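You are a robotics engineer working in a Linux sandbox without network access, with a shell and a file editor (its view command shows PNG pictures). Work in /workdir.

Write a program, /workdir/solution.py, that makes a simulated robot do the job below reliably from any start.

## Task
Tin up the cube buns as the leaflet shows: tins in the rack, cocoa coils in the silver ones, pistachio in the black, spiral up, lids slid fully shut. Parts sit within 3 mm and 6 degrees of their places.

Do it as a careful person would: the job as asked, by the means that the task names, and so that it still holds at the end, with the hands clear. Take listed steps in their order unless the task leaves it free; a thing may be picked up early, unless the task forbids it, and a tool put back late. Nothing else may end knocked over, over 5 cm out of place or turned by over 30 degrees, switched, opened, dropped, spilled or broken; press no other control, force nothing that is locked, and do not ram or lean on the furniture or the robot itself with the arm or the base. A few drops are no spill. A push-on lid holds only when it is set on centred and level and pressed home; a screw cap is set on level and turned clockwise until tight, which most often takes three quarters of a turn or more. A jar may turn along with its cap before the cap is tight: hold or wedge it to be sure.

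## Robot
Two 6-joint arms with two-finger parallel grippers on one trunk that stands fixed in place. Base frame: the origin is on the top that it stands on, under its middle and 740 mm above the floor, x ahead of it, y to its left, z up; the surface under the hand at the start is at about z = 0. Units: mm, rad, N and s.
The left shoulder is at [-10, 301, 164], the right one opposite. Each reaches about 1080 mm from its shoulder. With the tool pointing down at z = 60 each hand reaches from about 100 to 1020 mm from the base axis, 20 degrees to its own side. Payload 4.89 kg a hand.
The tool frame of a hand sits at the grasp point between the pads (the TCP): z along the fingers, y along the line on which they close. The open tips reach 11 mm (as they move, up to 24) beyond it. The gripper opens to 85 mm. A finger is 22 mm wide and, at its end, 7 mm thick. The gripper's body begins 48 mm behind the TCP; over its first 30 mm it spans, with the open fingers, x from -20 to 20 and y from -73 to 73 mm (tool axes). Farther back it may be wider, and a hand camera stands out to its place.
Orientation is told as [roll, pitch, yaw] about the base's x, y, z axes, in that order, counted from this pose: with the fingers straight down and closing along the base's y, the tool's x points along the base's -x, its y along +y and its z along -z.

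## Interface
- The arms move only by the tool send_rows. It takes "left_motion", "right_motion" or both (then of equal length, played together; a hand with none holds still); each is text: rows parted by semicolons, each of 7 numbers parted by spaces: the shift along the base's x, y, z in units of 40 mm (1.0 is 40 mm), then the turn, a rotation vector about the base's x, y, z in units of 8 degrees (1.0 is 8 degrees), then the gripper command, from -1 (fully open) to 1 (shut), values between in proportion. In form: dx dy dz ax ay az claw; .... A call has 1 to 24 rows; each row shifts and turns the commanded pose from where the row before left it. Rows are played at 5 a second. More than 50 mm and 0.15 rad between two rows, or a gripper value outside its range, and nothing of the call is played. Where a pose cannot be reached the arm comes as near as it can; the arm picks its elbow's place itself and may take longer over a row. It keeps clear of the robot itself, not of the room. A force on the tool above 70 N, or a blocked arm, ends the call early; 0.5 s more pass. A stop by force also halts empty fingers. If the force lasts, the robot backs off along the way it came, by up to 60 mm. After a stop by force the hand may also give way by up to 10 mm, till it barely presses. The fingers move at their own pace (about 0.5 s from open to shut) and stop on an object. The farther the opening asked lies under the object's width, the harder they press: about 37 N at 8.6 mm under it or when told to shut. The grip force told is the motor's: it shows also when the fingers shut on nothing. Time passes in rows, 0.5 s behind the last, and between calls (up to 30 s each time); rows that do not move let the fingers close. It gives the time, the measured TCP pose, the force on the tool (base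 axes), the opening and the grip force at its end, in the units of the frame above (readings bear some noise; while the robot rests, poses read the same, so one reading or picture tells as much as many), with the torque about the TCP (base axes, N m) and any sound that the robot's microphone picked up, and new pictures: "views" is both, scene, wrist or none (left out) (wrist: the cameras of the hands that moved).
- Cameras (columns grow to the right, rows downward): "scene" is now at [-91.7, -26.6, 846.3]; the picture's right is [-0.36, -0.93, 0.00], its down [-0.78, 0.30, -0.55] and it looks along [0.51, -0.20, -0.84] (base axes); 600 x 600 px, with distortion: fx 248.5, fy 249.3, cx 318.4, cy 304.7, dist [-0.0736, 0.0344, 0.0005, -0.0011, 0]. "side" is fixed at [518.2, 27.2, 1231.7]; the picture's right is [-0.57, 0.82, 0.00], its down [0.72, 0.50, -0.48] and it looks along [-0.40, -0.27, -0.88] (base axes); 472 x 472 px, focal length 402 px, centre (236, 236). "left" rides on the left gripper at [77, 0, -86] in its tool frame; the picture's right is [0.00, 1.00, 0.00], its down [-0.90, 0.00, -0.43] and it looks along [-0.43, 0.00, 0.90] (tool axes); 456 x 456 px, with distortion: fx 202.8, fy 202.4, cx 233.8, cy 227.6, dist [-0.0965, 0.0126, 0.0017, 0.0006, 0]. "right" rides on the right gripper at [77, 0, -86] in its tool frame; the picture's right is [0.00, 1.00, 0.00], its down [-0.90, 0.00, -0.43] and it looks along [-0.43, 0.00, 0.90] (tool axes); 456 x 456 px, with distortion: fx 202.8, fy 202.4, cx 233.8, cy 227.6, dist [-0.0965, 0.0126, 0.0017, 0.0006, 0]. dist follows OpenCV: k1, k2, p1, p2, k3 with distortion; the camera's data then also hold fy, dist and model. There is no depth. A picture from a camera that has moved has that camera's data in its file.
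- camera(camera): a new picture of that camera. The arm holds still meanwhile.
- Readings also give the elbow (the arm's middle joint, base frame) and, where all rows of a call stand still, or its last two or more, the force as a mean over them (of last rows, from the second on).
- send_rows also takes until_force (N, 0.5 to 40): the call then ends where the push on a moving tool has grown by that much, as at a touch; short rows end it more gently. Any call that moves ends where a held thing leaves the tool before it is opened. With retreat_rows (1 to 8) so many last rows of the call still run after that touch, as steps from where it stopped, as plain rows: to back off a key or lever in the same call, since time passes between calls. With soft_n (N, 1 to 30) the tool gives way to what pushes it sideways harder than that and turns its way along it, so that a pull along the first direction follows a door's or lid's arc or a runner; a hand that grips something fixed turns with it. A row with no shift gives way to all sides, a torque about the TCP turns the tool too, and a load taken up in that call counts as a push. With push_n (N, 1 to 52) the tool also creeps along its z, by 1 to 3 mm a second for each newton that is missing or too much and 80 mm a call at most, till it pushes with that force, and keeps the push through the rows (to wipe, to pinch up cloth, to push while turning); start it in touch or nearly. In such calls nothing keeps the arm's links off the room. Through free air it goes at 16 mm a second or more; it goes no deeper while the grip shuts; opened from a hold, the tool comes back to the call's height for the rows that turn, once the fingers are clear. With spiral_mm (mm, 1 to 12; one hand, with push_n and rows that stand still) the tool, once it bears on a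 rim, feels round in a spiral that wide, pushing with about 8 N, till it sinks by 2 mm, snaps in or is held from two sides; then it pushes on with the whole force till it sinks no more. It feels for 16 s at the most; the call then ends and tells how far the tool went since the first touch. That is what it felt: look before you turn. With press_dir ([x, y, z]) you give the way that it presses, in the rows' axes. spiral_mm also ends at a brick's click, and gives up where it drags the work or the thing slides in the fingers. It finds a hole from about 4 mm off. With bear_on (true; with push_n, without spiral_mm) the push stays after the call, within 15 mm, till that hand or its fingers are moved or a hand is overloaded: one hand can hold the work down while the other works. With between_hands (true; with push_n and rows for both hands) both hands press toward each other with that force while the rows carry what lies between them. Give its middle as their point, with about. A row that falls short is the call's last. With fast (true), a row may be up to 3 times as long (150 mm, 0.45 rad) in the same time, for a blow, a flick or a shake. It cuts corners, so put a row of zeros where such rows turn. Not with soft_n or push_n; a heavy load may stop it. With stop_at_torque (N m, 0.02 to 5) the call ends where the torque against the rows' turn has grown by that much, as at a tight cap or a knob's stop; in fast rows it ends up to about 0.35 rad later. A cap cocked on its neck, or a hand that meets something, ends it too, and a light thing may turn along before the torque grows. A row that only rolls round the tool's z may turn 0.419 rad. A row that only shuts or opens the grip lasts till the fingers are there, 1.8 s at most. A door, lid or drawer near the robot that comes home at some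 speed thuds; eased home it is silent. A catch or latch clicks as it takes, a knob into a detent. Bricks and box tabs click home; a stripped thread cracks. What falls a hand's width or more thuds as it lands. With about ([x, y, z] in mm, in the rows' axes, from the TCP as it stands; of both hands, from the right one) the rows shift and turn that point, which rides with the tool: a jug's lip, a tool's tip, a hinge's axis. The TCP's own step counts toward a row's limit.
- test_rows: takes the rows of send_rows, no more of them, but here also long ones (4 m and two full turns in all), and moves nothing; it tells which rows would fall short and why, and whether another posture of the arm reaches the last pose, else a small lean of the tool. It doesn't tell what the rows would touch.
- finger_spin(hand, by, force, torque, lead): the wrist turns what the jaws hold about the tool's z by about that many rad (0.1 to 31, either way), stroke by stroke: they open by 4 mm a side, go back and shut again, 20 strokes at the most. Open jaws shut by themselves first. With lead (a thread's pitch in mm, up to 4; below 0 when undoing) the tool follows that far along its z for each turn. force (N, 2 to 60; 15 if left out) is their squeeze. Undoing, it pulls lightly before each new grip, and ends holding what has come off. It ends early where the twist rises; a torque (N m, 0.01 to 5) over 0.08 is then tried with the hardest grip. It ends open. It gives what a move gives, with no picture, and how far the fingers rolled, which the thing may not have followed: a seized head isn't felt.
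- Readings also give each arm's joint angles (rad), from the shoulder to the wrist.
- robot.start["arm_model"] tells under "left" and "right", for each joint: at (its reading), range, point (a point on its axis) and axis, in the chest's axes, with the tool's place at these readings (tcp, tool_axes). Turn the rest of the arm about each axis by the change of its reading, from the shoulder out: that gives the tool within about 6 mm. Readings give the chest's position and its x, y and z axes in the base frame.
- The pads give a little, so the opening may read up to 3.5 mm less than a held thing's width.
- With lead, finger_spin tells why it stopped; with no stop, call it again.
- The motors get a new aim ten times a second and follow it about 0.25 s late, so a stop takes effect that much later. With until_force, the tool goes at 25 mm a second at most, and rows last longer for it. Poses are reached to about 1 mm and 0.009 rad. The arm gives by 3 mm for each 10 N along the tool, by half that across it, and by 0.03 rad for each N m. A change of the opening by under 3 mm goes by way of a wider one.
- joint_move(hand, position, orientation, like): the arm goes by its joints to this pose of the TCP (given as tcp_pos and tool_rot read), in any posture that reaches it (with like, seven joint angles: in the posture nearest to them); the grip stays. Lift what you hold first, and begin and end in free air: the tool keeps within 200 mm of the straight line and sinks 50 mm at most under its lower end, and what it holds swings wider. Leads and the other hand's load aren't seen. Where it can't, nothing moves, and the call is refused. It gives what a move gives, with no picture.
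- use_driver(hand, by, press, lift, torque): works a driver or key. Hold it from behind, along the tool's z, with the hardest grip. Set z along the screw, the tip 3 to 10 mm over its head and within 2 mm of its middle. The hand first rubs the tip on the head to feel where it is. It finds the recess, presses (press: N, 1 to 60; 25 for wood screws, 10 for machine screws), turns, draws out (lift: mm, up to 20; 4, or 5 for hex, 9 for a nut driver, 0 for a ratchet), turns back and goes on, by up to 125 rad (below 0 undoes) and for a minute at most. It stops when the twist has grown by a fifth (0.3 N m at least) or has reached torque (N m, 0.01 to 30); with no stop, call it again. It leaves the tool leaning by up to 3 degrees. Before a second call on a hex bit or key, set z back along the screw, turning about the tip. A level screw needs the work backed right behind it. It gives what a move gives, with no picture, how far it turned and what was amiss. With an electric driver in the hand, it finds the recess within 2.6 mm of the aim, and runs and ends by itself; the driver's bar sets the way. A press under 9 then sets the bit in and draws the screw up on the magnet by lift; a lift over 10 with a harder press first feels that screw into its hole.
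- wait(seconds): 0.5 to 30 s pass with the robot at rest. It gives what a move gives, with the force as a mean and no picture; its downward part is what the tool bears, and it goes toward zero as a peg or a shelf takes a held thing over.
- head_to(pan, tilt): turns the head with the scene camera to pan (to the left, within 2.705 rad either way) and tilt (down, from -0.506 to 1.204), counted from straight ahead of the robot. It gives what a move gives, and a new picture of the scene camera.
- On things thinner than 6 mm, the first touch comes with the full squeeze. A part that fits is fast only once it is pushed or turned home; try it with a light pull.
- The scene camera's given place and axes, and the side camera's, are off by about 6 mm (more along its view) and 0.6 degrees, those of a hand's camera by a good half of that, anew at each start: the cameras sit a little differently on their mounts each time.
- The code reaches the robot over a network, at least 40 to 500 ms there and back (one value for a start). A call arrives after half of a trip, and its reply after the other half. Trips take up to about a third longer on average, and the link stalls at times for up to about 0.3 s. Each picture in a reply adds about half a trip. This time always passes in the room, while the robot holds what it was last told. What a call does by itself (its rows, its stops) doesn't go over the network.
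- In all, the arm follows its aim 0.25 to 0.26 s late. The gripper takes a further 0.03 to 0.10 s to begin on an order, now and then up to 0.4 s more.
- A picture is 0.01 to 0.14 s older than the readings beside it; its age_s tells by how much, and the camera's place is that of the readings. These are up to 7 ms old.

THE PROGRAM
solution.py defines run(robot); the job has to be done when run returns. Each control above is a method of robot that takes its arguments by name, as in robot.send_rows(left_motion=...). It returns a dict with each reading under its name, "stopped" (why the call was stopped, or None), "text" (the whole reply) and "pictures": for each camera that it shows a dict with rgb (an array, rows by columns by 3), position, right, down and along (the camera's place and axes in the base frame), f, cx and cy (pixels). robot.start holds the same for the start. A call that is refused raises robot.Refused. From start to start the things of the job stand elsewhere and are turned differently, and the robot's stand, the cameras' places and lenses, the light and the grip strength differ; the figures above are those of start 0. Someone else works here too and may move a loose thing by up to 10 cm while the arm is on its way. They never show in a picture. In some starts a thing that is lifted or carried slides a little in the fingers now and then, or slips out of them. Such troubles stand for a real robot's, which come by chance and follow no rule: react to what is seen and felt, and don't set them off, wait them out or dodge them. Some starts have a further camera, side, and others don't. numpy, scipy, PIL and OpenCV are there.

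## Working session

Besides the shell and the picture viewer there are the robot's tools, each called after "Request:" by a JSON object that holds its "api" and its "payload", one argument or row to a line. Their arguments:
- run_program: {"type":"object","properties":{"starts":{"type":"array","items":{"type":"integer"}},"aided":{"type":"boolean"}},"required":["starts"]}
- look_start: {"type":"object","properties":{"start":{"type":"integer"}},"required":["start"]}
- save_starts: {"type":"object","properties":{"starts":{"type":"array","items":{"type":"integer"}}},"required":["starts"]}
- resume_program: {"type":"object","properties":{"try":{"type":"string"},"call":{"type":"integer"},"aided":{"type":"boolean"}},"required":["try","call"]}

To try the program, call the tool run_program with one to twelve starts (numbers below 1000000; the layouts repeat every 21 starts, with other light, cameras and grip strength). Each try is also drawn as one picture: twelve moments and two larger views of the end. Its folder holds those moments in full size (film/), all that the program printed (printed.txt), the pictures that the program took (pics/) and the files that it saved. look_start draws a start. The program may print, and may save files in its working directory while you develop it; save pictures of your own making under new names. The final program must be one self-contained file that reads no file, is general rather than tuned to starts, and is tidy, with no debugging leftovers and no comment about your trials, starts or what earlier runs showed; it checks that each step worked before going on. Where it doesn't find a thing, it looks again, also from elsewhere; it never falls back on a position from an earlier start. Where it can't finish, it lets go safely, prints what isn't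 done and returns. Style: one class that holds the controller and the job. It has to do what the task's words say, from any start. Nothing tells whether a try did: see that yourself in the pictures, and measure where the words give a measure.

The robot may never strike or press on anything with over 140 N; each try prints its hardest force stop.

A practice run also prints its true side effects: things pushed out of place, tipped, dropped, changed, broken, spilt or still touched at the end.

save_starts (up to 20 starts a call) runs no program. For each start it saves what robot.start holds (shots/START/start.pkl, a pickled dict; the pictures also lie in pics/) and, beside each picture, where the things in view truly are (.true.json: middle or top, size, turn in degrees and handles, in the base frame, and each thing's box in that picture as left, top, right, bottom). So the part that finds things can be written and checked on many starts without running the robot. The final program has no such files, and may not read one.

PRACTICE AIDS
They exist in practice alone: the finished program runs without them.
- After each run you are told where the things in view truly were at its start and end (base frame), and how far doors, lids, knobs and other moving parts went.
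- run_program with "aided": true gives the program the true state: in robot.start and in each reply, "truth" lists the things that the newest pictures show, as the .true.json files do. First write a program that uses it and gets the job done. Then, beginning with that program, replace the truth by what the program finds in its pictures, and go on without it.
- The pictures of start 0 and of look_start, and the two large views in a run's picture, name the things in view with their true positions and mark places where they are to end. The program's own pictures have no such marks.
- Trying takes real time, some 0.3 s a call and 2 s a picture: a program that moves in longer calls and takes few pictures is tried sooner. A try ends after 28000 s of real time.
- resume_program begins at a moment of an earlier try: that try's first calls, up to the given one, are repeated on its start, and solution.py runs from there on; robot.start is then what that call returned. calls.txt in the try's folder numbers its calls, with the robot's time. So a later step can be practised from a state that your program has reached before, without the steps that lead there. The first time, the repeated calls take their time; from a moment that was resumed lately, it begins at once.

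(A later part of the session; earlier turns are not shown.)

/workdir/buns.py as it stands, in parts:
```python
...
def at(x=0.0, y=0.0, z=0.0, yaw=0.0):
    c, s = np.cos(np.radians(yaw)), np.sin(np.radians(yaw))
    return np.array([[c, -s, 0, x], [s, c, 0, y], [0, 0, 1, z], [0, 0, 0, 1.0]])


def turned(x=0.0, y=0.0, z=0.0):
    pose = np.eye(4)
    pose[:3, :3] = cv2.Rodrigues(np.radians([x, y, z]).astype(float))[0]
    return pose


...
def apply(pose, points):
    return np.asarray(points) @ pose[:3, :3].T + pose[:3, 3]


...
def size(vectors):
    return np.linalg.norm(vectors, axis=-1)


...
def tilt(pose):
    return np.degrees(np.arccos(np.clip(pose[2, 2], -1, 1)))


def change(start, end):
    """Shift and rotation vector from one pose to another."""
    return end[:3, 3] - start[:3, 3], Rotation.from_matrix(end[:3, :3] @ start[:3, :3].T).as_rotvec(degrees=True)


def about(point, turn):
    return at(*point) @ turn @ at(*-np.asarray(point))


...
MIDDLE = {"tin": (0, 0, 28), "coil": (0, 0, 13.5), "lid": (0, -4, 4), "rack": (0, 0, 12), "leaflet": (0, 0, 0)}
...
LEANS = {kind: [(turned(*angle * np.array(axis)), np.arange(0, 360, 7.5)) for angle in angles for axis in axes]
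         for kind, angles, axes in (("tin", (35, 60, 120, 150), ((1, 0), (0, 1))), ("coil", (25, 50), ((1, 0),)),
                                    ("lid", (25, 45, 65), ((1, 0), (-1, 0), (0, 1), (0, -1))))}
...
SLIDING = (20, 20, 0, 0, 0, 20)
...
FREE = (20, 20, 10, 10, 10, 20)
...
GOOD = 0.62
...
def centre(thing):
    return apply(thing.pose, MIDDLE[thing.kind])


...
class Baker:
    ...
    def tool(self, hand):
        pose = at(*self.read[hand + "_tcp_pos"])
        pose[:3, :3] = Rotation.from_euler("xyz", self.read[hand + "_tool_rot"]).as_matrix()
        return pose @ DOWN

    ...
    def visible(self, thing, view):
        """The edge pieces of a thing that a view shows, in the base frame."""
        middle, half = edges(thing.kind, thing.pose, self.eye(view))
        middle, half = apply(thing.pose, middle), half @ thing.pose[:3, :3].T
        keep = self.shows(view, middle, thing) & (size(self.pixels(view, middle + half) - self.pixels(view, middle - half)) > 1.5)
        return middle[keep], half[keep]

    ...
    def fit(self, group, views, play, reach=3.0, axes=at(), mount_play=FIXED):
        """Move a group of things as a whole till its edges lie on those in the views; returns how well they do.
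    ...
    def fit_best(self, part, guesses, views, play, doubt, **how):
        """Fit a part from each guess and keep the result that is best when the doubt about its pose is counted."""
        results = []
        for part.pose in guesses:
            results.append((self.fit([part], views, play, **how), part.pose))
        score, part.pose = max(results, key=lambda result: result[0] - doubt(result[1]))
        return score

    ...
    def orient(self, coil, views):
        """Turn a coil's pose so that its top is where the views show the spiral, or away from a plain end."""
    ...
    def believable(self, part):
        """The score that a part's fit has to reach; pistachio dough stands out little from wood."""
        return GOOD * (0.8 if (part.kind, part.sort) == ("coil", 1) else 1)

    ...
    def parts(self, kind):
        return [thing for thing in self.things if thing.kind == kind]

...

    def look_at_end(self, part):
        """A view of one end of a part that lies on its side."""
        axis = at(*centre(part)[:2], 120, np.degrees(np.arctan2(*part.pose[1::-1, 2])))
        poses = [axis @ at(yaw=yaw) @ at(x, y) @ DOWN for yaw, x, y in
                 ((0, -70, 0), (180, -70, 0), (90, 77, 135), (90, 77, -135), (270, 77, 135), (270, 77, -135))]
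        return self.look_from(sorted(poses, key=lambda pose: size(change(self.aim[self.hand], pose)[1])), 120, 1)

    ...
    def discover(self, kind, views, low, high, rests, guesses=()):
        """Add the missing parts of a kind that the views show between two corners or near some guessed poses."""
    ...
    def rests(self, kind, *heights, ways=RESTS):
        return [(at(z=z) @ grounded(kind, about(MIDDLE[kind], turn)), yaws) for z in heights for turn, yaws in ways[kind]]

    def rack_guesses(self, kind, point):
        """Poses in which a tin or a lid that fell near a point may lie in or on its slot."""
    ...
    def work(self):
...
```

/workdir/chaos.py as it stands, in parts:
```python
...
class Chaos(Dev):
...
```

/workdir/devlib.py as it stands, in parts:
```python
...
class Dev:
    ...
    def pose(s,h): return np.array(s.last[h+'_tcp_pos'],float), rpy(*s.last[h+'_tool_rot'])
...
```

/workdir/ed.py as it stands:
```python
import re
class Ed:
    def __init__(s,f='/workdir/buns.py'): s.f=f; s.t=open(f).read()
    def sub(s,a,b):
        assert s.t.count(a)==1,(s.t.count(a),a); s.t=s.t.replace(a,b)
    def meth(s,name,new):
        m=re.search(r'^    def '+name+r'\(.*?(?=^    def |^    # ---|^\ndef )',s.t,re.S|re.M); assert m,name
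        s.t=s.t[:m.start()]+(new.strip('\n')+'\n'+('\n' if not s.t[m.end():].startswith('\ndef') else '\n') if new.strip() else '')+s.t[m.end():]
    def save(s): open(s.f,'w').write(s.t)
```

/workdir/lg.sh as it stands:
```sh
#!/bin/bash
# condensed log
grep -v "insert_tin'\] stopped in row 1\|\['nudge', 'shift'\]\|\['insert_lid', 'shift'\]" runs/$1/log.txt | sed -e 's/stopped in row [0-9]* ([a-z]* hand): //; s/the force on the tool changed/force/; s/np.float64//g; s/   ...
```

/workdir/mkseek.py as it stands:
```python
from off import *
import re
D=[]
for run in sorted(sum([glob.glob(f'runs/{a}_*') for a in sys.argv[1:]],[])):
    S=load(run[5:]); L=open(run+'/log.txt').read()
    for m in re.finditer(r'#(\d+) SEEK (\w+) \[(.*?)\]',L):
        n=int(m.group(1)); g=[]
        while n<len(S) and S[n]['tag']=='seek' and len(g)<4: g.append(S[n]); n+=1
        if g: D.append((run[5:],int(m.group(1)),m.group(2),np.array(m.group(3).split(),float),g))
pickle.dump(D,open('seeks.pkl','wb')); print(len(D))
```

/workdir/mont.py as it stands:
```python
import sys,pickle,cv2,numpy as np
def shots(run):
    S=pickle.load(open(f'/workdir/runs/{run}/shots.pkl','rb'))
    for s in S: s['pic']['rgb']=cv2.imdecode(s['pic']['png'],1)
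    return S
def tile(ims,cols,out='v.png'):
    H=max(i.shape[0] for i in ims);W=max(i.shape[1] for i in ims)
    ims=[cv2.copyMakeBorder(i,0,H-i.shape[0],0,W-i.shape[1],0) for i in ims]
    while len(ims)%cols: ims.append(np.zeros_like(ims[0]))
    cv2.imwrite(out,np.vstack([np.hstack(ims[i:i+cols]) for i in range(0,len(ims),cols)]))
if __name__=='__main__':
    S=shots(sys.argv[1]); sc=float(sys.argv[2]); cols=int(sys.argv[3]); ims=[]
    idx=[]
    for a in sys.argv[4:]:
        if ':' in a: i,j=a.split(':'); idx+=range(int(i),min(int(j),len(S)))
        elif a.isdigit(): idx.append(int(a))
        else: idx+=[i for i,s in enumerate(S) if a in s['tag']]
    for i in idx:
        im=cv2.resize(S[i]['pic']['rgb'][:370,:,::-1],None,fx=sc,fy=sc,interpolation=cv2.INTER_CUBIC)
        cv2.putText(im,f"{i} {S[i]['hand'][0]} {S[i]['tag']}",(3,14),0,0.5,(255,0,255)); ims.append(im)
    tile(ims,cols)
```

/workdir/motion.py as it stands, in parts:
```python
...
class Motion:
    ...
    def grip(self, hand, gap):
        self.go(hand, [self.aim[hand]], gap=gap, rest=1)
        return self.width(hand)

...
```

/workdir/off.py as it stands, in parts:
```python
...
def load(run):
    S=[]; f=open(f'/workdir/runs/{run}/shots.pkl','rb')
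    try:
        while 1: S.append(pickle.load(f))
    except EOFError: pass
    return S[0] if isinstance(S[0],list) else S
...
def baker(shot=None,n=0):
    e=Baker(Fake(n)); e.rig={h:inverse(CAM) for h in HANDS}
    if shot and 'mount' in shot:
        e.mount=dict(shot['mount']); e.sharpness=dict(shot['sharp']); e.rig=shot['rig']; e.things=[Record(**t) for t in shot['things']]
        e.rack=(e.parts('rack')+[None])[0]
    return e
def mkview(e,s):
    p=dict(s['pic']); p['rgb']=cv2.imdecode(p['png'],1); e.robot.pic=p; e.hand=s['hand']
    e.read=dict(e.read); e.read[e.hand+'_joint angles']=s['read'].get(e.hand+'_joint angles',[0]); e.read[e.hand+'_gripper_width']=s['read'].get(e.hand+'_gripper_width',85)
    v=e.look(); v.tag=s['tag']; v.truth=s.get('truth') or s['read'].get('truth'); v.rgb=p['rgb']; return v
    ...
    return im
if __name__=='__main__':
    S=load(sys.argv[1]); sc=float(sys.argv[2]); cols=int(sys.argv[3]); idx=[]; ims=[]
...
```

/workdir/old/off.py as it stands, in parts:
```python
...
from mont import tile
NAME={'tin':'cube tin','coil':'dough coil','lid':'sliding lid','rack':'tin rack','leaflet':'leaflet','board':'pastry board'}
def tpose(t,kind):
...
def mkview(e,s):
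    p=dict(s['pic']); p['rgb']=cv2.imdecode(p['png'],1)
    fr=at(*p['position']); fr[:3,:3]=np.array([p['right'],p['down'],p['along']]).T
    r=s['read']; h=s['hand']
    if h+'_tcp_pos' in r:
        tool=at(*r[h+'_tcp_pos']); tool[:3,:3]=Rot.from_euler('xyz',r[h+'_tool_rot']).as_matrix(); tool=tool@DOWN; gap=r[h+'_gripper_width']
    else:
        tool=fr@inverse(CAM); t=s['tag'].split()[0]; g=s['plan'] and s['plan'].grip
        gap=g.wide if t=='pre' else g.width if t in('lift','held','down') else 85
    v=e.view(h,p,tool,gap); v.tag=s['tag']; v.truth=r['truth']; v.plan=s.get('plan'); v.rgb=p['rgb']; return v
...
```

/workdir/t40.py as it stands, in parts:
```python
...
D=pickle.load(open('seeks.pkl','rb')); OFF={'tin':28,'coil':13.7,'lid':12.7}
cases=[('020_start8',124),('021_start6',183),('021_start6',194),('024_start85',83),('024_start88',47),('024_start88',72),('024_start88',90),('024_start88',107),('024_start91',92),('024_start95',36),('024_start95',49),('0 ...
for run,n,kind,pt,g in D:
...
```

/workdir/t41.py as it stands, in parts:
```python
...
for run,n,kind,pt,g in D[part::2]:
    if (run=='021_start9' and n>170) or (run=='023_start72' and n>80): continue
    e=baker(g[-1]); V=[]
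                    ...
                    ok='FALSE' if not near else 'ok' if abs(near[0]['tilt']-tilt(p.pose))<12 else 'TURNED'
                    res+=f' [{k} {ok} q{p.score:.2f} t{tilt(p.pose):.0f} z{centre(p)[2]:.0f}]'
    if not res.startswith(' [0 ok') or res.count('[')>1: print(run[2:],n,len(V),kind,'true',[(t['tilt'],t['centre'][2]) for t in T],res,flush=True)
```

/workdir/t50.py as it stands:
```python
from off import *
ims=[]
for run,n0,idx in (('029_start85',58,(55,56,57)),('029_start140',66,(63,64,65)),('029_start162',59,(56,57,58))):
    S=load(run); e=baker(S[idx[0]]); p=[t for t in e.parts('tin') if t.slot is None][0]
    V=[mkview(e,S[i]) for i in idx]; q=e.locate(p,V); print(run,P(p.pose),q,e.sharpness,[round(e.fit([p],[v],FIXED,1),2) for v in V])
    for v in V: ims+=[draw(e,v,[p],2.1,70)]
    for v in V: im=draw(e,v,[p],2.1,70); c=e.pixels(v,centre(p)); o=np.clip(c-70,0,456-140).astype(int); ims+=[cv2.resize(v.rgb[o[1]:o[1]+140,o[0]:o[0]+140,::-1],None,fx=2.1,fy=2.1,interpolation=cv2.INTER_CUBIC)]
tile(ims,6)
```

View /workdir/v.png

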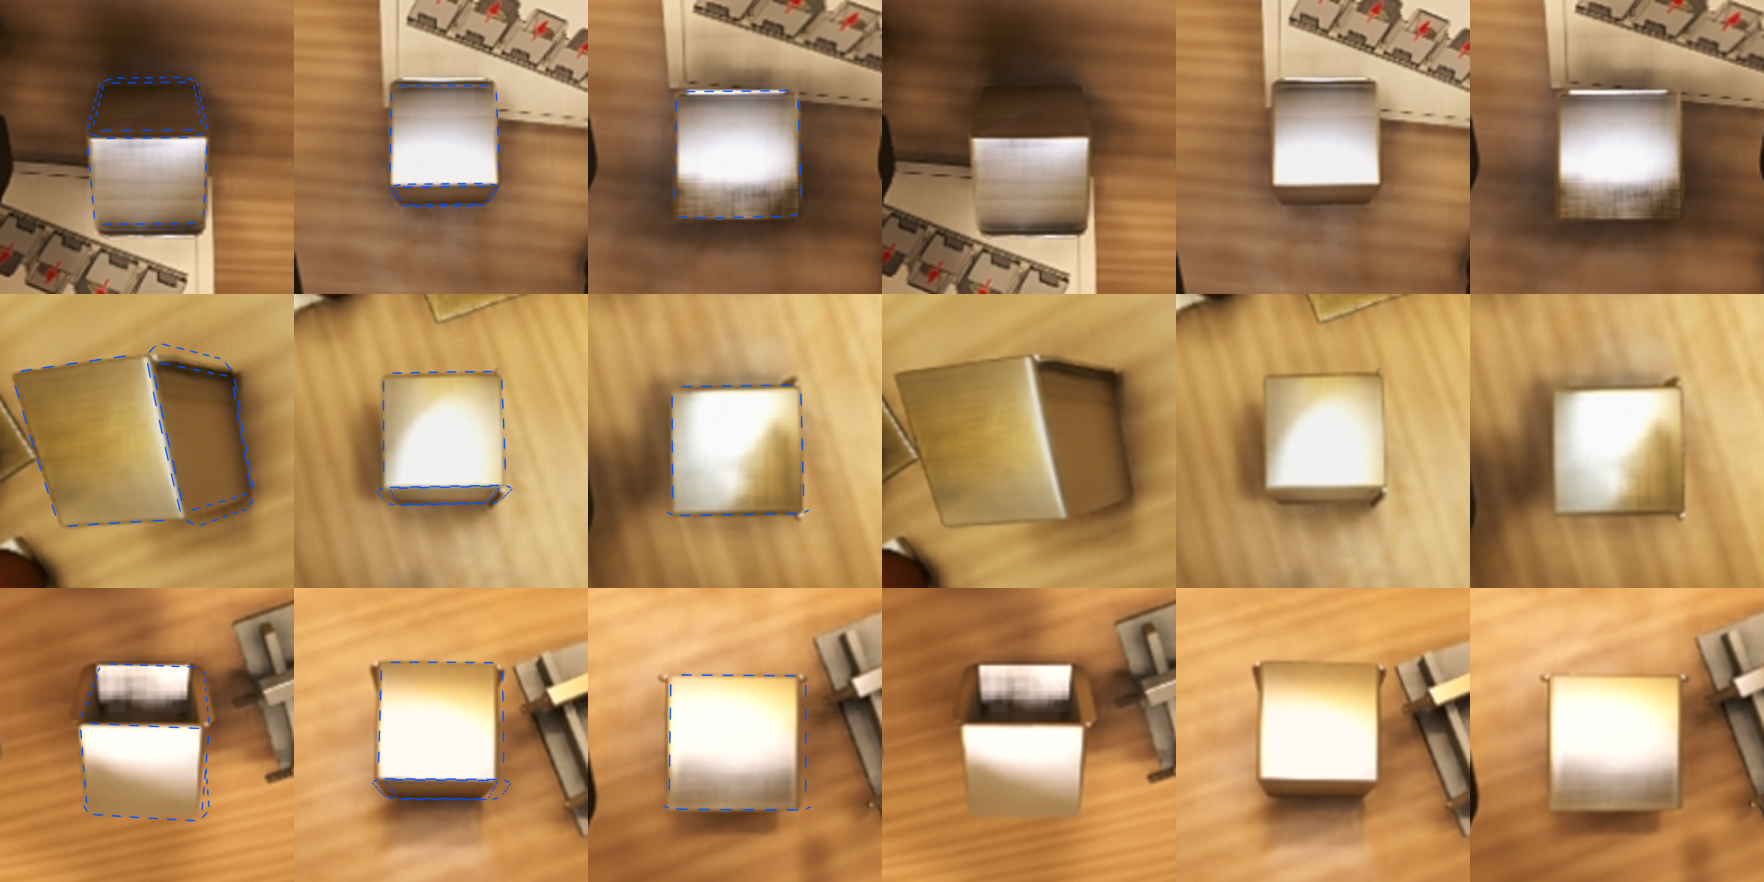

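```bash
cd /workdir; cat > e12.py <<'E'
from ed import Ed
e=Ed()
e.sub('''        self.fit([part], views, FREE, 4)
        if part.kind == "coil":
            self.orient(part, views)
''','''        score = self.fit([part], views, FREE, 4)
        if part.kind == "coil":
            self.orient(part, views)
        elif part.kind == "tin" and tilt(part.pose) > 30 and score > 0.6 * GOOD:
            self.fit_best(part, [part.pose @ about(MIDDLE["tin"], turn) for turn in CUBE_TURNS], views, FREE)
''')
e.sub('''    def fit_best(self, part, guesses, views, play, doubt, **how):''','''    def fit_best(self, part, guesses, views, play, doubt=lambda pose: 0, **how):''')
e.sub('''# The ways in which a part can lean on''','''# A tin that has tumbled looks much the same after these turns.
CUBE_TURNS = [turned(*face) @ at(yaw=yaw) for face in ((0, 0), (180, 0), (90, 0), (-90, 0), (0, 90), (0, -90)) for yaw in (0, 90)]
# The ways in which a part can lean on''')
e.save()
E
python e12.py; python t50.py; python mkseek.py 029 027 024 021 020; cat > t51.py <<'E'
from off import *
from multiprocessing import Pool
cv2.setNumThreads(1)
D=pickle.load(open('seeks.pkl','rb')); OFF={'tin':28,'coil':13.7,'lid':12.7}
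def f(i):
    run,n,kind,pt,g=D[i]
    e=baker(g[-1]); V=[]
    for s in g:
        v=mkview(e,s)
        if all(size(change(v.tool,o.tool)[0])>10 for o in V): V.append(v)
    T=list({tuple(t['centre']):t for s in g for t in s['truth'] if NAME[kind] in t['name'] and all(size(centre(p)-t['centre'])>12 for p in e.parts(kind)) and (abs(t['centre'][:2]-pt[:2])<220).all()}.values())
    if len(e.parts(kind))>3: return None
    old=list(e.things); t0=time.time(); ps=0
    e.discover(kind,V,pt[:2]-220,pt[:2]+220,e.rests(kind,2),e.rack_guesses(kind,pt))
    if len(e.parts(kind))<4: ps=1; e.discover(kind,V,pt[:2]-150,pt[:2]+150,e.rests(kind,12,28,42,58))
    if len(e.parts(kind))<4: ps=2; e.discover(kind,V,pt[:2]-150,pt[:2]+150,e.rests(kind,2,ways=LEANS))
    new=[p for p in e.things if not any(p is o for o in old)]
    out=[]
    for p in new:
        d=[(size(apply(p.pose,(0,0,OFF[kind]))-t['centre']),t['tilt']) for t in T]
        out.append(f"q{p.score:.2f} t{tilt(p.pose):.0f} "+('FALSE' if not d or min(d)[0]>12 else 'err%.0f'%min(d)[0]))
    if not T and not new: return None
    return f"{run[:3]}_{run[9:]} #{n} true {[t['tilt'] for t in T]} pass{ps} {out} {time.time()-t0:.0f}s"
if __name__=='__main__':
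    with Pool(6) as p:
        for r in p.imap(f,[i for i,d in enumerate(D) if d[2]==sys.argv[1]]):
            if r: print(r,flush=True)
E
nproc; timeout 560 python t51.py tin
```

```text
029_start85 (465.1,224.3,28.9 y-0 t87) 0.6878392865860816 {'left': np.float64(0.6632723069549511), 'right': np.float64(0.6464354459685682)} [np.float64(0.62), np.float64(0.61), np.float64(0.66)]
029_start140 (284.9,166.6,56.3 y72 t179) 0.6675332215795903 {'left': np.float64(0.6057452598050217), 'right': np.float64(0.6117278682406442)} [np.float64(0.7), np.float64(0.5), np.float64(0.63)]
029_start162 (372.0,415.8,28.5 y157 t88) 0.6350466106897777 {'left': np.float64(0.6259121306357784), 'right': np.float64(0.6307149959111208)} [np.float64(0.46), np.float64(0.73), np.float64(0.58)]
440
2
020_13 #40 true [0] pass0 ['q1.07 t0 err0'] 30s
020_8 #41 true [0] pass0 ['q0.96 t0 err1'] 27s
020_8 #57 true [0] pass0 ['q0.97 t0 err1'] 21s
021_1 #40 true [] pass1 ['q0.71 t90 FALSE'] 63s
021_1 #46 true [0] pass0 ['q0.99 t0 err1'] 17s
021_1 #52 true [0] pass0 ['q1.04 t0 err0'] 16s
021_1 #80 true [90] pass0 ['q0.84 t90 err1'] 22s
021_1 #86 true [180] pass0 ['q0.91 t179 err2'] 19s
021_1 #92 true [86] pass0 ['q0.97 t86 err1'] 22s
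021_1 #98 true [0] pass0 ['q0.93 t0 err1'] 26s
021_1 #104 true [180] pass0 ['q0.95 t180 err2'] 28s
021_1 #110 true [86] pass0 ['q0.90 t91 err2'] 24s
021_1 #116 true [0] pass0 ['q1.01 t0 err0'] 29s
021_1 #122 true [90] pass0 ['q0.93 t90 err1'] 27s
021_1 #128 true [0] pass0 ['q0.98 t0 err0'] 25s
021_6 #30 true [180] pass0 ['q0.73 t179 err1'] 23s
021_6 #36 true [0] pass0 ['q0.90 t0 err1'] 25s
021_6 #42 true [0] pass0 ['q0.92 t0 err0'] 26s
021_6 #63 true [86] pass0 ['q0.66 t96 err2'] 25s
021_6 #71 true [86] pass0 ['q0.78 t176 err2'] 17s
021_6 #77 true [180] pass0 ['q0.68 t90 err1'] 18s
021_6 #83 true [86] pass0 ['q0.67 t86 err1'] 21s
021_6 #89 true [0] pass0 ['q0.98 t0 err0'] 15s
021_9 #40 true [180] pass0 ['q0.89 t90 err1'] 22s
021_9 #46 true [86] pass0 ['q0.65 t87 err1'] 19s
021_9 #52 true [86] pass0 ['q1.04 t91 err2'] 22s
021_9 #64 true [180, 86] pass0 ['q1.00 t179 err1'] 23s
021_9 #70 true [90, 86] pass0 ['q1.02 t90 err1'] 19s
021_9 #76 true [86, 86] pass0 ['q0.94 t85 err2'] 16s
021_9 #82 true [86, 86] pass0 ['q0.97 t176 err1'] 16s
021_9 #88 true [86, 86] pass0 ['q1.04 t85 err1'] 26s
021_9 #94 true [0, 86] pass0 ['q1.01 t0 err1'] 27s
021_9 #169 true [0, 86] pass0 ['q1.05 t0 err1'] 47s
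021_9 #175 true [0, 86] pass0 ['q1.01 t0 err0'] 30s
021_9 #181 true [0, 86] pass0 ['q1.01 t0 err1'] 42s
021_9 #187 true [0, 86] pass0 ['q1.00 t0 err1'] 29s
024_85 #30 true [0] pass1 ['q0.98 t0 err0'] 124s
024_85 #36 true [0] pass1 ['q0.97 t0 err1'] 122s
024_85 #42 true [0] pass1 ['q0.96 t0 err0'] 126s
024_85 #83 true [30] pass0 ['q0.83 t30 err1'] 21s
024_85 #105 true [30] pass0 ['q0.78 t30 err1'] 24s
024_85 #111 true [30] pass2 [] 108s
024_85 #122 true [30] pass0 ['q0.81 t30 err1'] 25s
024_85 #133 true [30] pass0 ['q0.82 t30 err1'] 28s
```

```bash
cd /workdir; cat > t52.py <<'E'
from off import *
from multiprocessing import Pool
import itertools
cv2.setNumThreads(1)
def groups(run):
    S=load(run); out=[]
    for tag,g in itertools.groupby(enumerate(S),key=lambda a:'i' if a[1]['tag'] in('inspect','look_at_end') else a[1]['tag']):
        g=list(g)[:4]
        if tag not in('i','seek') or len(g)<3: continue
        pos=np.array(g[-1][1]['pic']['position'])
        T=[t for t in g[-1][1]['truth'] if 'cube tin' in t['name'] and t['tilt']>80 and size(np.subtract(t['centre'],pos)[:2])<(120 if tag=='i' else 200)]
        if T and not any(size(np.subtract(T[0]['centre'],o[3]['centre']))<3 and o[1]==tag for o in out): out.append((run,tag,g,T[0]))
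    return out
def f(a):
    run,tag,g,t=a; e=baker(g[-1][1]); e.things=[x for x in e.things if not(x.kind=='tin' and size(centre(x)-t['centre'])<30)]
    V=[mkview(e,s) for _,s in g]; p=Record(kind='tin',pose=at(),slot=None,sort=0)
    e.fit_best(p,[at(*t['centre'],y)@turned(x=180)@at(z=-28) for y in range(0,90,10)],V,SLIDING,reach=4)
    base=p.pose; R=[]
    for turn in CUBE_TURNS:
        p.pose=base@about(MIDDLE['tin'],turn); q=e.fit([p],V,FREE); N=sum(len(e.visible(p,v)[0]) for v in V)
        z=p.pose[2,:3]; k=int(np.argmax(abs(z))); R.append((q,N,(86,90,0 if z[2]>0 else 180)[k],p.pose))
    return run,tag,g[0][0],t['tilt'],R
if __name__=='__main__':
    A=[a for r in ('021_start1','021_start6','021_start9','029_start85','029_start140','029_start162','029_start141','029_start142','029_start143','029_start163','029_start164','029_start165') for a in groups(r)]
    with Pool(2) as p: O=p.map(f,A)
    pickle.dump(O,open('cubes.pkl','wb'))
    for run,tag,n,t,R in O:
        s=lambda key:(lambda r:f"{r[2]:3d}{'*' if r[2]!=t else ' '}q{r[0]:.2f}/{r[1]}")(max(R,key=key))
        print(run[:3],run[9:],tag,n,'true',t,'|',s(lambda r:r[0]),'|',s(lambda r:(r[0]-.5)*r[1]),'|',s(lambda r:(r[0]-.35)*r[1]),'|',s(lambda r:(r[0]-.2)*r[1]))
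E
timeout 570 python t52.py
```

```text
021 1 seek 86 true 180 | 180 q0.95/191 | 180 q0.95/191 | 180 q0.95/191 | 180 q0.95/191
021 1 seek 92 true 86 |  86 q1.01/195 |  86 q1.01/195 |  86 q1.01/195 |  86 q1.01/195
021 1 seek 104 true 180 | 180 q0.95/162 | 180 q0.95/162 | 180 q0.95/162 |  86*q0.77/219
021 1 seek 110 true 86 |  86 q0.90/193 |  86 q0.89/198 |  86 q0.89/198 |  86 q0.84/215
021 1 seek 122 true 90 |  90 q0.93/163 |  90 q0.93/163 |  90 q0.93/163 |  90 q0.72/243
021 6 seek 30 true 180 | 180 q0.72/174 |  86*q0.72/193 |  90*q0.71/198 |  90*q0.71/198
021 6 seek 63 true 86 |  86 q0.65/201 |  86 q0.65/201 |  86 q0.65/201 |  86 q0.65/201
021 6 seek 77 true 180 |  86*q0.68/171 |  86*q0.68/171 |  90*q0.61/246 |  90*q0.59/261
021 6 seek 83 true 86 |  86 q0.68/155 |  86 q0.66/231 |  86 q0.66/231 |  86 q0.66/231
021 9 seek 40 true 180 |  86*q0.89/121 |  86*q0.82/214 |  86*q0.82/214 |  86*q0.82/214
021 9 seek 46 true 86 | 180*q0.63/162 |  86 q0.61/216 |  86 q0.61/216 |  86 q0.61/216
021 9 seek 52 true 86 |  86 q0.97/149 |  86 q0.86/220 |  86 q0.86/220 |  86 q0.86/220
021 9 seek 64 true 180 |  86*q0.91/151 |  90*q0.86/193 |  90*q0.86/193 |  90*q0.86/193
021 9 seek 76 true 86 |  86 q0.97/164 |  86 q0.80/267 |  86 q0.80/267 |  86 q0.80/267
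021 9 seek 88 true 86 |  86 q1.07/153 |  86 q1.07/153 |  86 q1.07/153 |  86 q1.07/153
021 9 seek 187 true 86 |  86 q0.61/236 |  86 q0.61/236 |  86 q0.61/236 |  86 q0.61/236
029 85 seek 30 true 86 |  86 q0.69/157 |  86 q0.69/157 |  90*q0.62/234 |  86 q0.58/267
029 85 i 55 true 86 |  86 q0.69/91 |  86 q0.69/91 |  90*q0.63/112 |  90*q0.54/152
029 140 seek 30 true 90 |  90 q0.67/145 |  90 q0.67/145 |  90 q0.67/145 |  86*q0.55/201
029 140 i 56 true 90 |  86*q0.64/110 |  86*q0.64/110 |  90 q0.63/115 |  90 q0.63/115
029 162 seek 35 true 90 |  90 q0.64/222 |  90 q0.64/222 |  90 q0.64/222 |  90 q0.64/222
029 162 i 49 true 90 |  86*q0.68/151 |  86*q0.68/151 |  86*q0.68/151 |  90 q0.65/163
029 142 seek 40 true 86 |  86 q0.62/155 |  86 q0.61/248 |  86 q0.61/248 |  86 q0.61/248
029 142 i 56 true 86 |  90*q0.81/116 |  90*q0.81/116 |  90*q0.81/116 |  90*q0.81/116
029 143 seek 30 true 86 |  86 q1.04/211 |  86 q1.04/211 |  86 q1.04/211 |  86 q1.04/211
029 143 i 49 true 86 |  90*q1.06/100 |  90*q1.06/100 |  86 q0.87/146 |  86 q0.87/146
029 163 seek 52 true 90 |  86*q0.79/176 |  86*q0.79/176 |  86*q0.79/176 |  86*q0.79/176
029 163 i 61 true 90 |  90 q0.70/110 |  90 q0.70/128 |  90 q0.70/128 |  90 q0.70/128
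029 163 seek 64 true 180 |  86*q0.76/142 |  86*q0.68/229 |  86*q0.68/229 |  86*q0.68/229
029 163 i 82 true 180 |  90*q0.78/116 |  90*q0.78/116 |  90*q0.78/116 |  86*q0.67/147
029 163 seek 85 true 86 |  90*q0.66/147 | 180*q0.63/184 |  86 q0.57/241 |  86 q0.57/241
029 164 seek 78 true 90 |  90 q0.92/236 |  90 q0.92/236 |  90 q0.92/236 |  90 q0.92/236
029 164 i 82 true 90 |  90 q1.00/153 |  90 q1.00/153 |  90 q1.00/153 |  90 q1.00/153
```

```bash
cd /workdir; for d in runs/0{12,13,14,15,16,17,18,19,20,22,23,25,26}_*; do [ -f $d/log.txt ] || continue; grep -q CHAOS $d/log.txt && continue; awk -v d=$(basename $d) '/BACK OUT.*left the tool/{f=1} f&&/SEEK/{k=$4; p=$0} f&&/truth/{sub(/.*SEEK/,"",p); sub(/.*truth/,""); gsub(/\.0/,""); print d, p, $0; f=0}' $d/log.txt; done | cut -c1-190; ls runs | cut -c1-3 | uniq -c | tr '\n' ' '
```

```text
023_start64  lid [324.9 -53.2 138.5]  [([128, -60, 13], 0), ([433, -219, 13], 0)]
023_start66  coil [280.4 -46.8 119.7]  [([131, 45, 14], 0), ([372, 126, 22], 0), ([268, 113, 21], 0)]
023_start66  lid [108.9 -20.4 140. ]  [([109, -48, 13], 0)]
023_start68  lid [  45.6 -245.   142.9]  [([23, -241, 13], 0)]
023_start69  lid [ 384.3 -439.7  140.6]  [([300, -414, 13], 0), ([400, -455, 13], 0)]
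023_start73  coil [454.7  85.  118.5]  [([409, 183, 22], 0), ([456, 86, 22], 0)]
023_start73  coil [133.2  53.3 120.7]  [([141, -36, 21], 0), ([143, -122, 21], 0), ([133, 141, 21], 0), ([141, 57, 28], 90)]
025_start102  tin [254.9  91.2 130.4]  [([130, 124, 28], 0), ([254, 175, 31], 0), ([250, -1, 31], 0)]
025_start102  coil [342.5 155.9 121. ]  [([251, 88, 21], 0), ([254, 175, 21], 0), ([348, 164, 22], 0), ([251, -1, 21], 0)]
025_start105  coil [333.8 114.9 118.1]  [([268, 9, 21], 0), ([410, 176, 14], 180), ([467, 75, 14], 0)]
025_start105  coil [498.  189.9  76. ]  [([381, 142, 21], 90)]
025_start111  tin [345.3 -54.6 132.4]  [([256, -22, 31], 0), ([407, 48, 28], 0)]
025_start111  coil [ 464.3 -308.2  119.9]  [([479, -347, 19], 16)]
026_start117  lid [ 197.  -195.2  118.1]  [([259, -94, 67], 0), ([136, -197, 13], 0), ([260, -271, 67], 0), ([259, -6, 67], 0)]
026_start119  lid [ 327.3 -377.8  140.8]  [([309, -384, 13], 0), ([216, -390, 13], 0), ([325, -510, 13], 0)]
026_start120  lid [ 231.9 -343.4  142.8]  [([221, -334, 13], 0)]
      1 002       1 004       1 005       1 006       1 007       1 008       1 009       2 010       4 011       3 012       1 013      12 014       1 015       2 016       2 017      12 018       1 019       8 020       3 021       2 022      12 023       4 024      12 025      12 026       8 027      12 028      10 029 
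```

```bash
cd /workdir; ./lg.sh 029_start163 150 | awk '/CHAOS tumble coil/{f=1} f' | grep -v "discover coil \[\]\|hold q\|verify\|SEEK" | head -42
```

```text
557 #102 CHAOS tumble coil 48 [1 0 0]
557 #102 BACK OUT holding False the held thing left the tool
568 #106 discover coil ['(440.3,24.9,29.2 y-82 t178) s0 q0.97 l-0.4 ERR[-0.4 0.2 1.5] tilt180'] 
568 #106 truth [([441.0, 25.0, 14.0], 180), ([440.0, -225.0, 14.0], 0)]
568 #106 PLAN coil (440.2,-225.3,0.0 y-0 t0) -> 3 right lean 0/0 w 42 cost 1 
576 #108 inspect 0.70 0.64 (439.7,-225.5,0.0 y-0 t0) [-0.5 -0.2 0. ] ERR[-0.3 -0.5 -0.3] tilt0
597 #111 content 1 q0.94 [-0.5 -0.2] ERR[-0.9 -0.2 -0.3] tilt0 tin ERR[-0.7 0.3 0. ] tilt0
597 #111 PLAN coil (130.9,-17.9,0.0 y-0 t0) -> 0 right lean 0/0 w 42 cost 12 
602 #113 inspect 0.91 0.89 (130.4,-17.6,0.0 y-1 t0) [-0.5 0.3 0. ] ERR[-0.6 0.4 -0.3] tilt0
624 #116 content 0 q0.59 [-0.2 -4.1] ERR[-0.5 0.2 -0.3] tilt0 tin ERR[-0.4 0.1 0. ] tilt0
624 #116 nudge
636 #118 content 0 q0.62 [-0.3 -0.7] ERR[-1. 0.4 -0.3] tilt0 tin ERR[-0.3 0.1 0. ] tilt0
636 #118 PLAN coil (131.0,116.2,0.0 y0 t0) -> 1 right lean 15/15 w 42 cost 31 
640 #120 inspect 0.62 0.50 (131.2,116.4,0.0 y-0 t0) [0.2 0.2 0. ] ERR[ 0.2 0.4 -0.3] tilt0
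661 #123 content 1 q0.96 [-1.1 1.7] ERR[-0.3 0.7 -0.3] tilt0 tin ERR[ 0. -0.4 0. ] tilt0
661 #123 nudge
673 #125 content 1 q0.89 [0. 0.4] ERR[-0.3 0.5 -0.3] tilt0 tin ERR[ 0.3 -0.5 0. ] tilt0
673 #125 PLAN coil (440.3,24.9,29.2 y-82 t178) -> (468.4,-47.7,22.7 y-60 t88) right lean 43/47 w 42 cost 137 
702 #127 inspect 0.93 0.78 (441.3,26.7,26.9 y-29 t175) [ 1. 1.7 -2.3] ERR[ 0. 0.5 -0.7] tilt180
707 #127 stop ['grasp', 'settle'] force [446.2 38. 29.3] F [-0.7 -0.2 1.7] w 58.3 []
707 #127 BACK OUT holding False force by as much as was asked; the commanded pose now lies on the row's line, as far along as the tool got
721 #131 discover coil ['(440.7,25.2,28.8 y95 t179) s0 q0.92 l-0.6 ERR[-0.5 0.3 1.1] tilt180'] 
721 #131 truth [([441.0, 25.0, 14.0], 180), ([275.0, 85.0, 21.0], 0)]
721 #131 PLAN coil (440.7,25.2,28.8 y95 t179) -> (465.7,-45.6,22.6 y0 t89) right lean 44/46 w 42 cost 138 
752 #133 inspect 1.01 0.84 (439.8,26.3,26.4 y50 t176) [-0.9 1.2 -2.4] ERR[-0.8 0.4 -1.3] tilt180
758 #133 stop ['grasp', 'settle'] force [432.7 33.6 27.9] F [-0.1 0.4 2.4] w 58.1 []
758 #133 BACK OUT holding False force by as much as was asked; the commanded pose now lies on the row's line, as far along as the tool got
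770 #137 discover coil ['(440.3,25.2,29.0 y-177 t179) s0 q0.95 l-0.6 ERR[-0.4 0.2 1.3] tilt180'] 
770 #137 truth [([441.0, 25.0, 14.0], 180), ([279.0, -89.0, 21.0], 0), ([275.0, 85.0, 21.0], 0)]
770 #137 PLAN coil (440.3,25.2,29.0 y-177 t179) -> (134.3,103.1,22.6 y-1 t90) right lean 45/45 w 42 cost 139 
801 #139 inspect 0.91 0.85 (441.2,26.2,25.8 y-52 t177) [ 0.9 1. -3.2] ERR[-0.1 0.5 -1.8] tilt180
806 #139 stop ['grasp', 'settle'] force [444.9 34.3 29. ] F [-0.3 0.4 0.5] w 58.2 []
806 #139 BACK OUT holding False force by as much as was asked; the commanded pose now lies on the row's line, as far along as the tool got
817 #143 discover coil ['(440.4,25.1,28.5 y-126 t179) s0 q0.85 l-0.6 ERR[-0.3 0.2 0.8] tilt180'] 
817 #143 truth [([441.0, 25.0, 14.0], 180), ([275.0, 85.0, 21.0], 0)]
817 #143 PLAN coil (440.4,25.1,28.5 y-126 t179) -> (451.5,264.8,21.0 y-1 t89) right lean 44/46 w 42 cost 140 
850 #145 inspect 0.89 0.79 (440.3,26.8,26.9 y39 t175) [-0.1 1.7 -1.6] ERR[-0.3 0.7 -0.7] tilt180
856 #145 stop ['grasp', 'settle'] force [440.8 38.4 29.6] F [-0.3 0.6 0.4] w 58.4 []
856 #145 BACK OUT holding False force by as much as was asked; the commanded pose now lies on the row's line, as far along as the tool got
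867 #149 discover coil ['(440.5,25.3,28.7 y96 t179) s0 q0.91 l-0.6 ERR[-0.4 0.2 1. ] tilt180'] 
867 #149 truth [([441.0, 25.0, 14.0], 180), ([275.0, 85.0, 21.0], 0)]
867 #149 PLAN coil (440.5,25.3,28.7 y96 t179) -> (144.4,-105.3,22.6 y-59 t90) right lean 45/45 w 42 cost 138 
```

```bash
cd /workdir; for s in 85 141 143 163 164 165 166; do echo "=== $s"; ./lg.sh 029_start$s 135 | awk '/CHAOS .* lid/{f=1} f' | grep "CHAOS\|PLAN lid.*-> (\|NO PLAN\|BACK OUT.*True\|did not close\|FAILED\|discover lid \['\|grasp" | sed -e 's/sNone //; s/ l-\?[0-9.]* ERR/ ERR/' | head -22; done
```

```text
=== 85
1088 #169 CHAOS drop lid near [198.7 -71.3 159.6]
1100 #173 discover lid ['(220.8,-74.3,33.4 y-84 t89) q0.79 ERR[ 1.2 0.5 -1.4] tilt90'] 
1100 #173 PLAN lid (220.8,-74.3,33.4 y-84 t89) -> (365.6,-249.5,22.1 y-84 t44) right lean 21/23 w 70 cost 102 
1161 #179 discover lid ['(370.9,-248.4,0.0 y-85 t0) q0.90 ERR[-0.1 0.6 -0.3] tilt0'] 
1232 #186 CHAOS tumble lid 60 [0 1 0]
1288 #197 discover lid ['(-2.6,-260.4,14.4 y163 t159) q1.12 ERR[-1.7 -7.8 -2.5] tilt165'] 
=== 141
527 #96 CHAOS tumble lid 102 [0 1 0]
538 #100 discover lid ['(438.0,-240.9,18.8 y74 t161) q0.72 ERR[ 1. -0.8 1.8] tilt165'] 
559 #102 CHAOS drop lid path [200.7 -86.5 140.2]
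570 #106 discover lid ['(222.1,-83.2,36.5 y-89 t90) q0.88 ERR[ 0.4 -0.3 1.5] tilt90'] 
570 #106 PLAN lid (222.1,-83.2,36.5 y-89 t90) -> (122.8,114.9,22.3 y-29 t45) right lean 23/23 w 70 cost 92 
627 #112 discover lid ['(124.6,119.4,0.0 y-30 t0) q0.98 ERR[ 0.6 -0.6 -0.3] tilt0'] 
717 #124 INSPECT FAILED 0.31 0.31 (421.8,-170.5,0.0 y-37 t0) [ 0.5 -0.6 0. ] ERR[-13.2 -18.5 -0.3] tilt0
726 #128 discover lid ['(434.8,-152.6,0.0 y-37 t0) q0.97 ERR[-0.2 -0.6 -0.3] tilt0'] 
767 #133 PLAN lid (438.0,-240.9,18.8 y74 t161) -> (374.0,-292.4,26.1 y74 t56) right lean 41/64 w 70 cost 121 
814 #139 discover lid ['(375.2,-293.6,0.0 y75 t0) q0.90 ERR[ 0.2 -0.6 -0.3] tilt0'] 
=== 143
865 #160 CHAOS tumble lid 60 [1 0 0]
878 #164 discover lid ['(220.4,-414.3,14.2 y-98 t163) q0.69 ERR[-1. -2.3 -3. ] tilt165'] 
937 #171 CHAOS drop lid path [220. -23.2 138.4]
949 #175 discover lid ['(239.3,-22.7,38.6 y-91 t90) q0.75 ERR[-0.4 0.4 3.7] tilt90'] 
949 #175 PLAN lid (239.3,-22.7,38.6 y-91 t90) -> (407.8,-209.9,22.4 y-151 t45) left lean 22/23 w 70 cost 98 
1002 #181 discover lid ['(409.7,-213.6,1.7 y-151 t0) q0.99 ERR[-0.3 0.4 1.4] tilt0'] 
1034 #187 discover lid ['(409.1,-210.5,1.4 y-151 t0) q1.03 ERR[0.1 0.5 1.1] tilt0'] 
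1174 #197 PLAN lid (220.4,-414.3,14.2 y-98 t163) -> (271.2,-385.6,27.2 y67 t58) right lean 36/69 w 70 cost 172 
1181 #199 INSPECT FAILED 0.46 0.46 (220.1,-413.2,15.1 y-137 t167) [-0.2 1.1 0.9] ERR[-2.1 -2.2 -2.2] tilt165
1210 #203 discover lid ['(220.4,-412.5,18.0 y-85 t161) q0.79 ERR[-0.4 -0.1 1.1] tilt165'] 
1210 #203 PLAN lid (220.4,-412.5,18.0 y-85 t161) -> (269.9,-384.0,26.1 y-174 t56) right lean 56/49 w 70 cost 115 
1254 #209 discover lid ['(269.5,-386.2,0.0 y-173 t0) q0.85 ERR[-0.5 -0.2 -0.3] tilt0'] 
=== 163
1486 #225 CHAOS tumble lid -46 [0 1 0]
1495 #229 discover lid ['(368.1,-66.6,18.6 y-54 t175) q0.63 ERR[ 24.7 -46.5 -13. ] tilt5'] 
1523 #231 CHAOS drop lid path [223.1 158.3 139.5]
1532 #235 discover lid ['(344.3,-20.5,7.0 y-2 t6) q0.76 ERR[-0.6 -0.5 0.7] tilt5'] 
1619 #244 BACK OUT holding True the lid does not slide on
1641 #248 discover lid ['(307.3,-411.8,0.0 y-101 t0) q0.92 ERR[-0.7 0.2 -0.3] tilt0'] 
1680 #253 PLAN lid (368.1,-66.6,18.6 y-54 t175) -> (477.2,-39.9,23.1 y-24 t175) right lean 5/5 w 63 cost 358 
1708 #255 BACK OUT holding False the fingers did not close on the part
1755 #266 discover lid ['(409.9,552.2,5.4 y180 t0) q0.67 ERR[199.9 416.2 -18.9] tilt54'] 
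1767 #268 INSPECT FAILED 0.24 0.24 (343.7,-23.8,-0.1 y-1 t0) [-0.6 -3.3 -7.1] ERR[-2.3 11.2 -6.4] tilt5
1775 #272 discover lid ['(345.7,-36.4,7.7 y-1 t5) q0.75 ERR[-1. -0.6 1.4] tilt5'] 
1786 #274 INSPECT FAILED 0.61 0.61 (345.1,-37.5,11.4 y-0 t0) [-0.6 -1.1 3.6] ERR[-0.9 -2.5 5.1] tilt5
1795 #278 discover lid ['(346.2,-36.4,7.9 y-1 t5) q0.70 ERR[-0.7 -0.6 1.6] tilt5'] 
1803 #280 INSPECT FAILED 0.54 0.54 (345.9,-37.1,8.9 y-0 t0) [-0.2 -0.7 1. ] ERR[-0.1 -2.1 2.6] tilt5
1810 #284 discover lid ['(346.6,-36.4,8.2 y-1 t6) q0.71 ERR[-0.4 -0.5 1.9] tilt5'] 
1881 #292 INSPECT FAILED 0.40 0.33 (406.6,553.0,4.9 y-180 t4) [-3.3 0.9 -0.5] ERR[132.7 379.1 -49.5] tilt0
1923 #303 discover lid ['(196.9,142.1,2.1 y-142 t2) q0.80 ERR[-0.5 0.7 0.8] tilt3'] 
1966 #307 BACK OUT holding True the lid does not slide on
1986 #311 discover lid ['(201.0,141.8,0.0 y-142 t0) q0.72 ERR[-0. -0.2 -1.3] tilt3'] 
2027 #315 BACK OUT holding True the lid does not slide on
2043 #319 discover lid ['(204.8,134.3,0.0 y-173 t0) q0.75 ERR[ 0.8 0.3 -1.3] tilt3'] 
2059 #321 stop ['grasp', 'settle'] force [198.4 166.1 33. ] F [-0.9 1.1 4.6] w 17.9 []
=== 164
1327 #171 CHAOS drop lid near [217.3 -98.8 139.3]
1341 #175 discover lid ['(223.3,-98.5,32.2 y-70 t95) q0.64 ERR[-1.8 -1.2 -2.9] tilt99'] 
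1341 #175 PLAN lid (223.3,-98.5,32.2 y-70 t95) -> (350.6,-236.1,23.3 y-100 t45) left lean 13/38 w 70 cost 130 
1414 #181 discover lid ['(353.1,-234.2,0.0 y-99 t0) q0.81 ERR[ 0.1 -0.2 -0.3] tilt0'] 
=== 165
528 #82 CHAOS drop lid path [223.3 -15. 138.9]
539 #86 discover lid ['(266.5,-13.5,58.3 y-70 t10) q0.74 ERR[0.3 0.4 1.8] tilt10'] 
577 #88 CHAOS drop lid near [222.2 178.2 138.8]
589 #92 discover lid ['(251.8,177.6,57.4 y-91 t5) q0.81 ERR[-0. -0.4 1.1] tilt5'] 
=== 166
851 #133 CHAOS drop lid near [ 197.6 -201.4 138. ]
862 #137 discover lid ['(132.1,-188.5,18.7 y-104 t166) q0.76 ERR[0. 0.5 1.3] tilt165'] 
892 #139 CHAOS tumble lid -49 [1 0 0]
904 #143 discover lid ['(310.0,-310.1,0.0 y-122 t0) q0.94 ERR[ 0. 0.9 -0.3] tilt0'] 
1020 #158 PLAN lid (132.1,-188.5,18.7 y-104 t166) -> (37.7,136.0,27.8 y-110 t61) left lean 54/51 w 70 cost 165 
1034 #160 stop ['grasp', 'settle'] force [ 141.1 -192.9 46.7] F [-0.8 0.5 0.9] w 85.2 []
1046 #164 discover lid ['(130.8,-188.2,20.8 y-114 t162) q0.76 ERR[-0.5 0.3 3.8] tilt165'] 
1046 #164 PLAN lid (130.8,-188.2,20.8 y-114 t162) -> (305.3,-303.9,26.4 y99 t57) left lean 64/41 w 70 cost 189 
1062 #166 stop ['grasp', 'settle'] force [ 144.5 -193.1 68.6] F [ 0.2 0.5 -0.6] w 85.2 []
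1077 #170 discover lid ['(131.0,-188.0,20.4 y-113 t162) q0.81 ERR[-0.4 0.5 3.3] tilt165'] 
1102 #170 PLAN lid (131.0,-188.0,20.4 y-113 t162) -> (242.4,-432.9,32.8 y-141 t93) right lean 41/64 w 70 cost 186 
1141 #176 discover lid ['(242.1,-432.6,31.5 y-140 t90) q0.85 ERR[-0. 0.2 -0.4] tilt90'] 
1141 #176 PLAN lid (242.1,-432.6,31.5 y-140 t90) -> (302.2,-309.3,22.4 y160 t45) right lean 30/52 w 4 cost 130 
1187 #182 discover lid ['(302.1,-309.9,0.0 y160 t0) q0.93 ERR[ 0.1 0.1 -0.3] tilt0'] 
```

```bash
cd /workdir; cat > e13.py <<'E'
from ed import Ed
e=Ed()
e.sub('''            self.fit_best(part, [part.pose @ about(MIDDLE["tin"], turn) for turn in CUBE_TURNS], views, FREE)
''','''            first = part.pose
            self.fit_best(part, [first @ about(MIDDLE["tin"], turn) for turn in CUBE_TURNS], views, FREE,
                          lambda pose: 0.04 * (size(change(first, pose)[1]) > 45))
''')
e.sub('''    def fit_best(self, part, guesses, views, play, doubt=lambda pose: 0, **how):''','''    def fit_best(self, part, guesses, views, play, doubt, **how):''')
e.sub('''        least = self.believable(part)
''','''        least = self.believable(part) * (0.9 if tilt(part.pose) > 30 else 1)
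''')
e.sub('''        if why and size(change(self.tool(self.hand), plan.pick)[0]) > 4:''','''        if why and size(change(self.tool(self.hand), plan.pick)[0]) > grip.play + 1.5:''')
e.save()
E
python e13.py; cat > solution.py <<'E'
import sys; sys.path.insert(0,'/workdir')
from chaos import Chaos
def run(robot):
    Chaos.MODE=dict(tin=['tumble','tumble','near'],coil=['tumble','tumble','path'],lid=['near']); Chaos.PROB=0.6; Chaos.PER=dict(tin=2,coil=1,lid=0)
    Chaos(robot).work()
E
```

```text
(no output)
```

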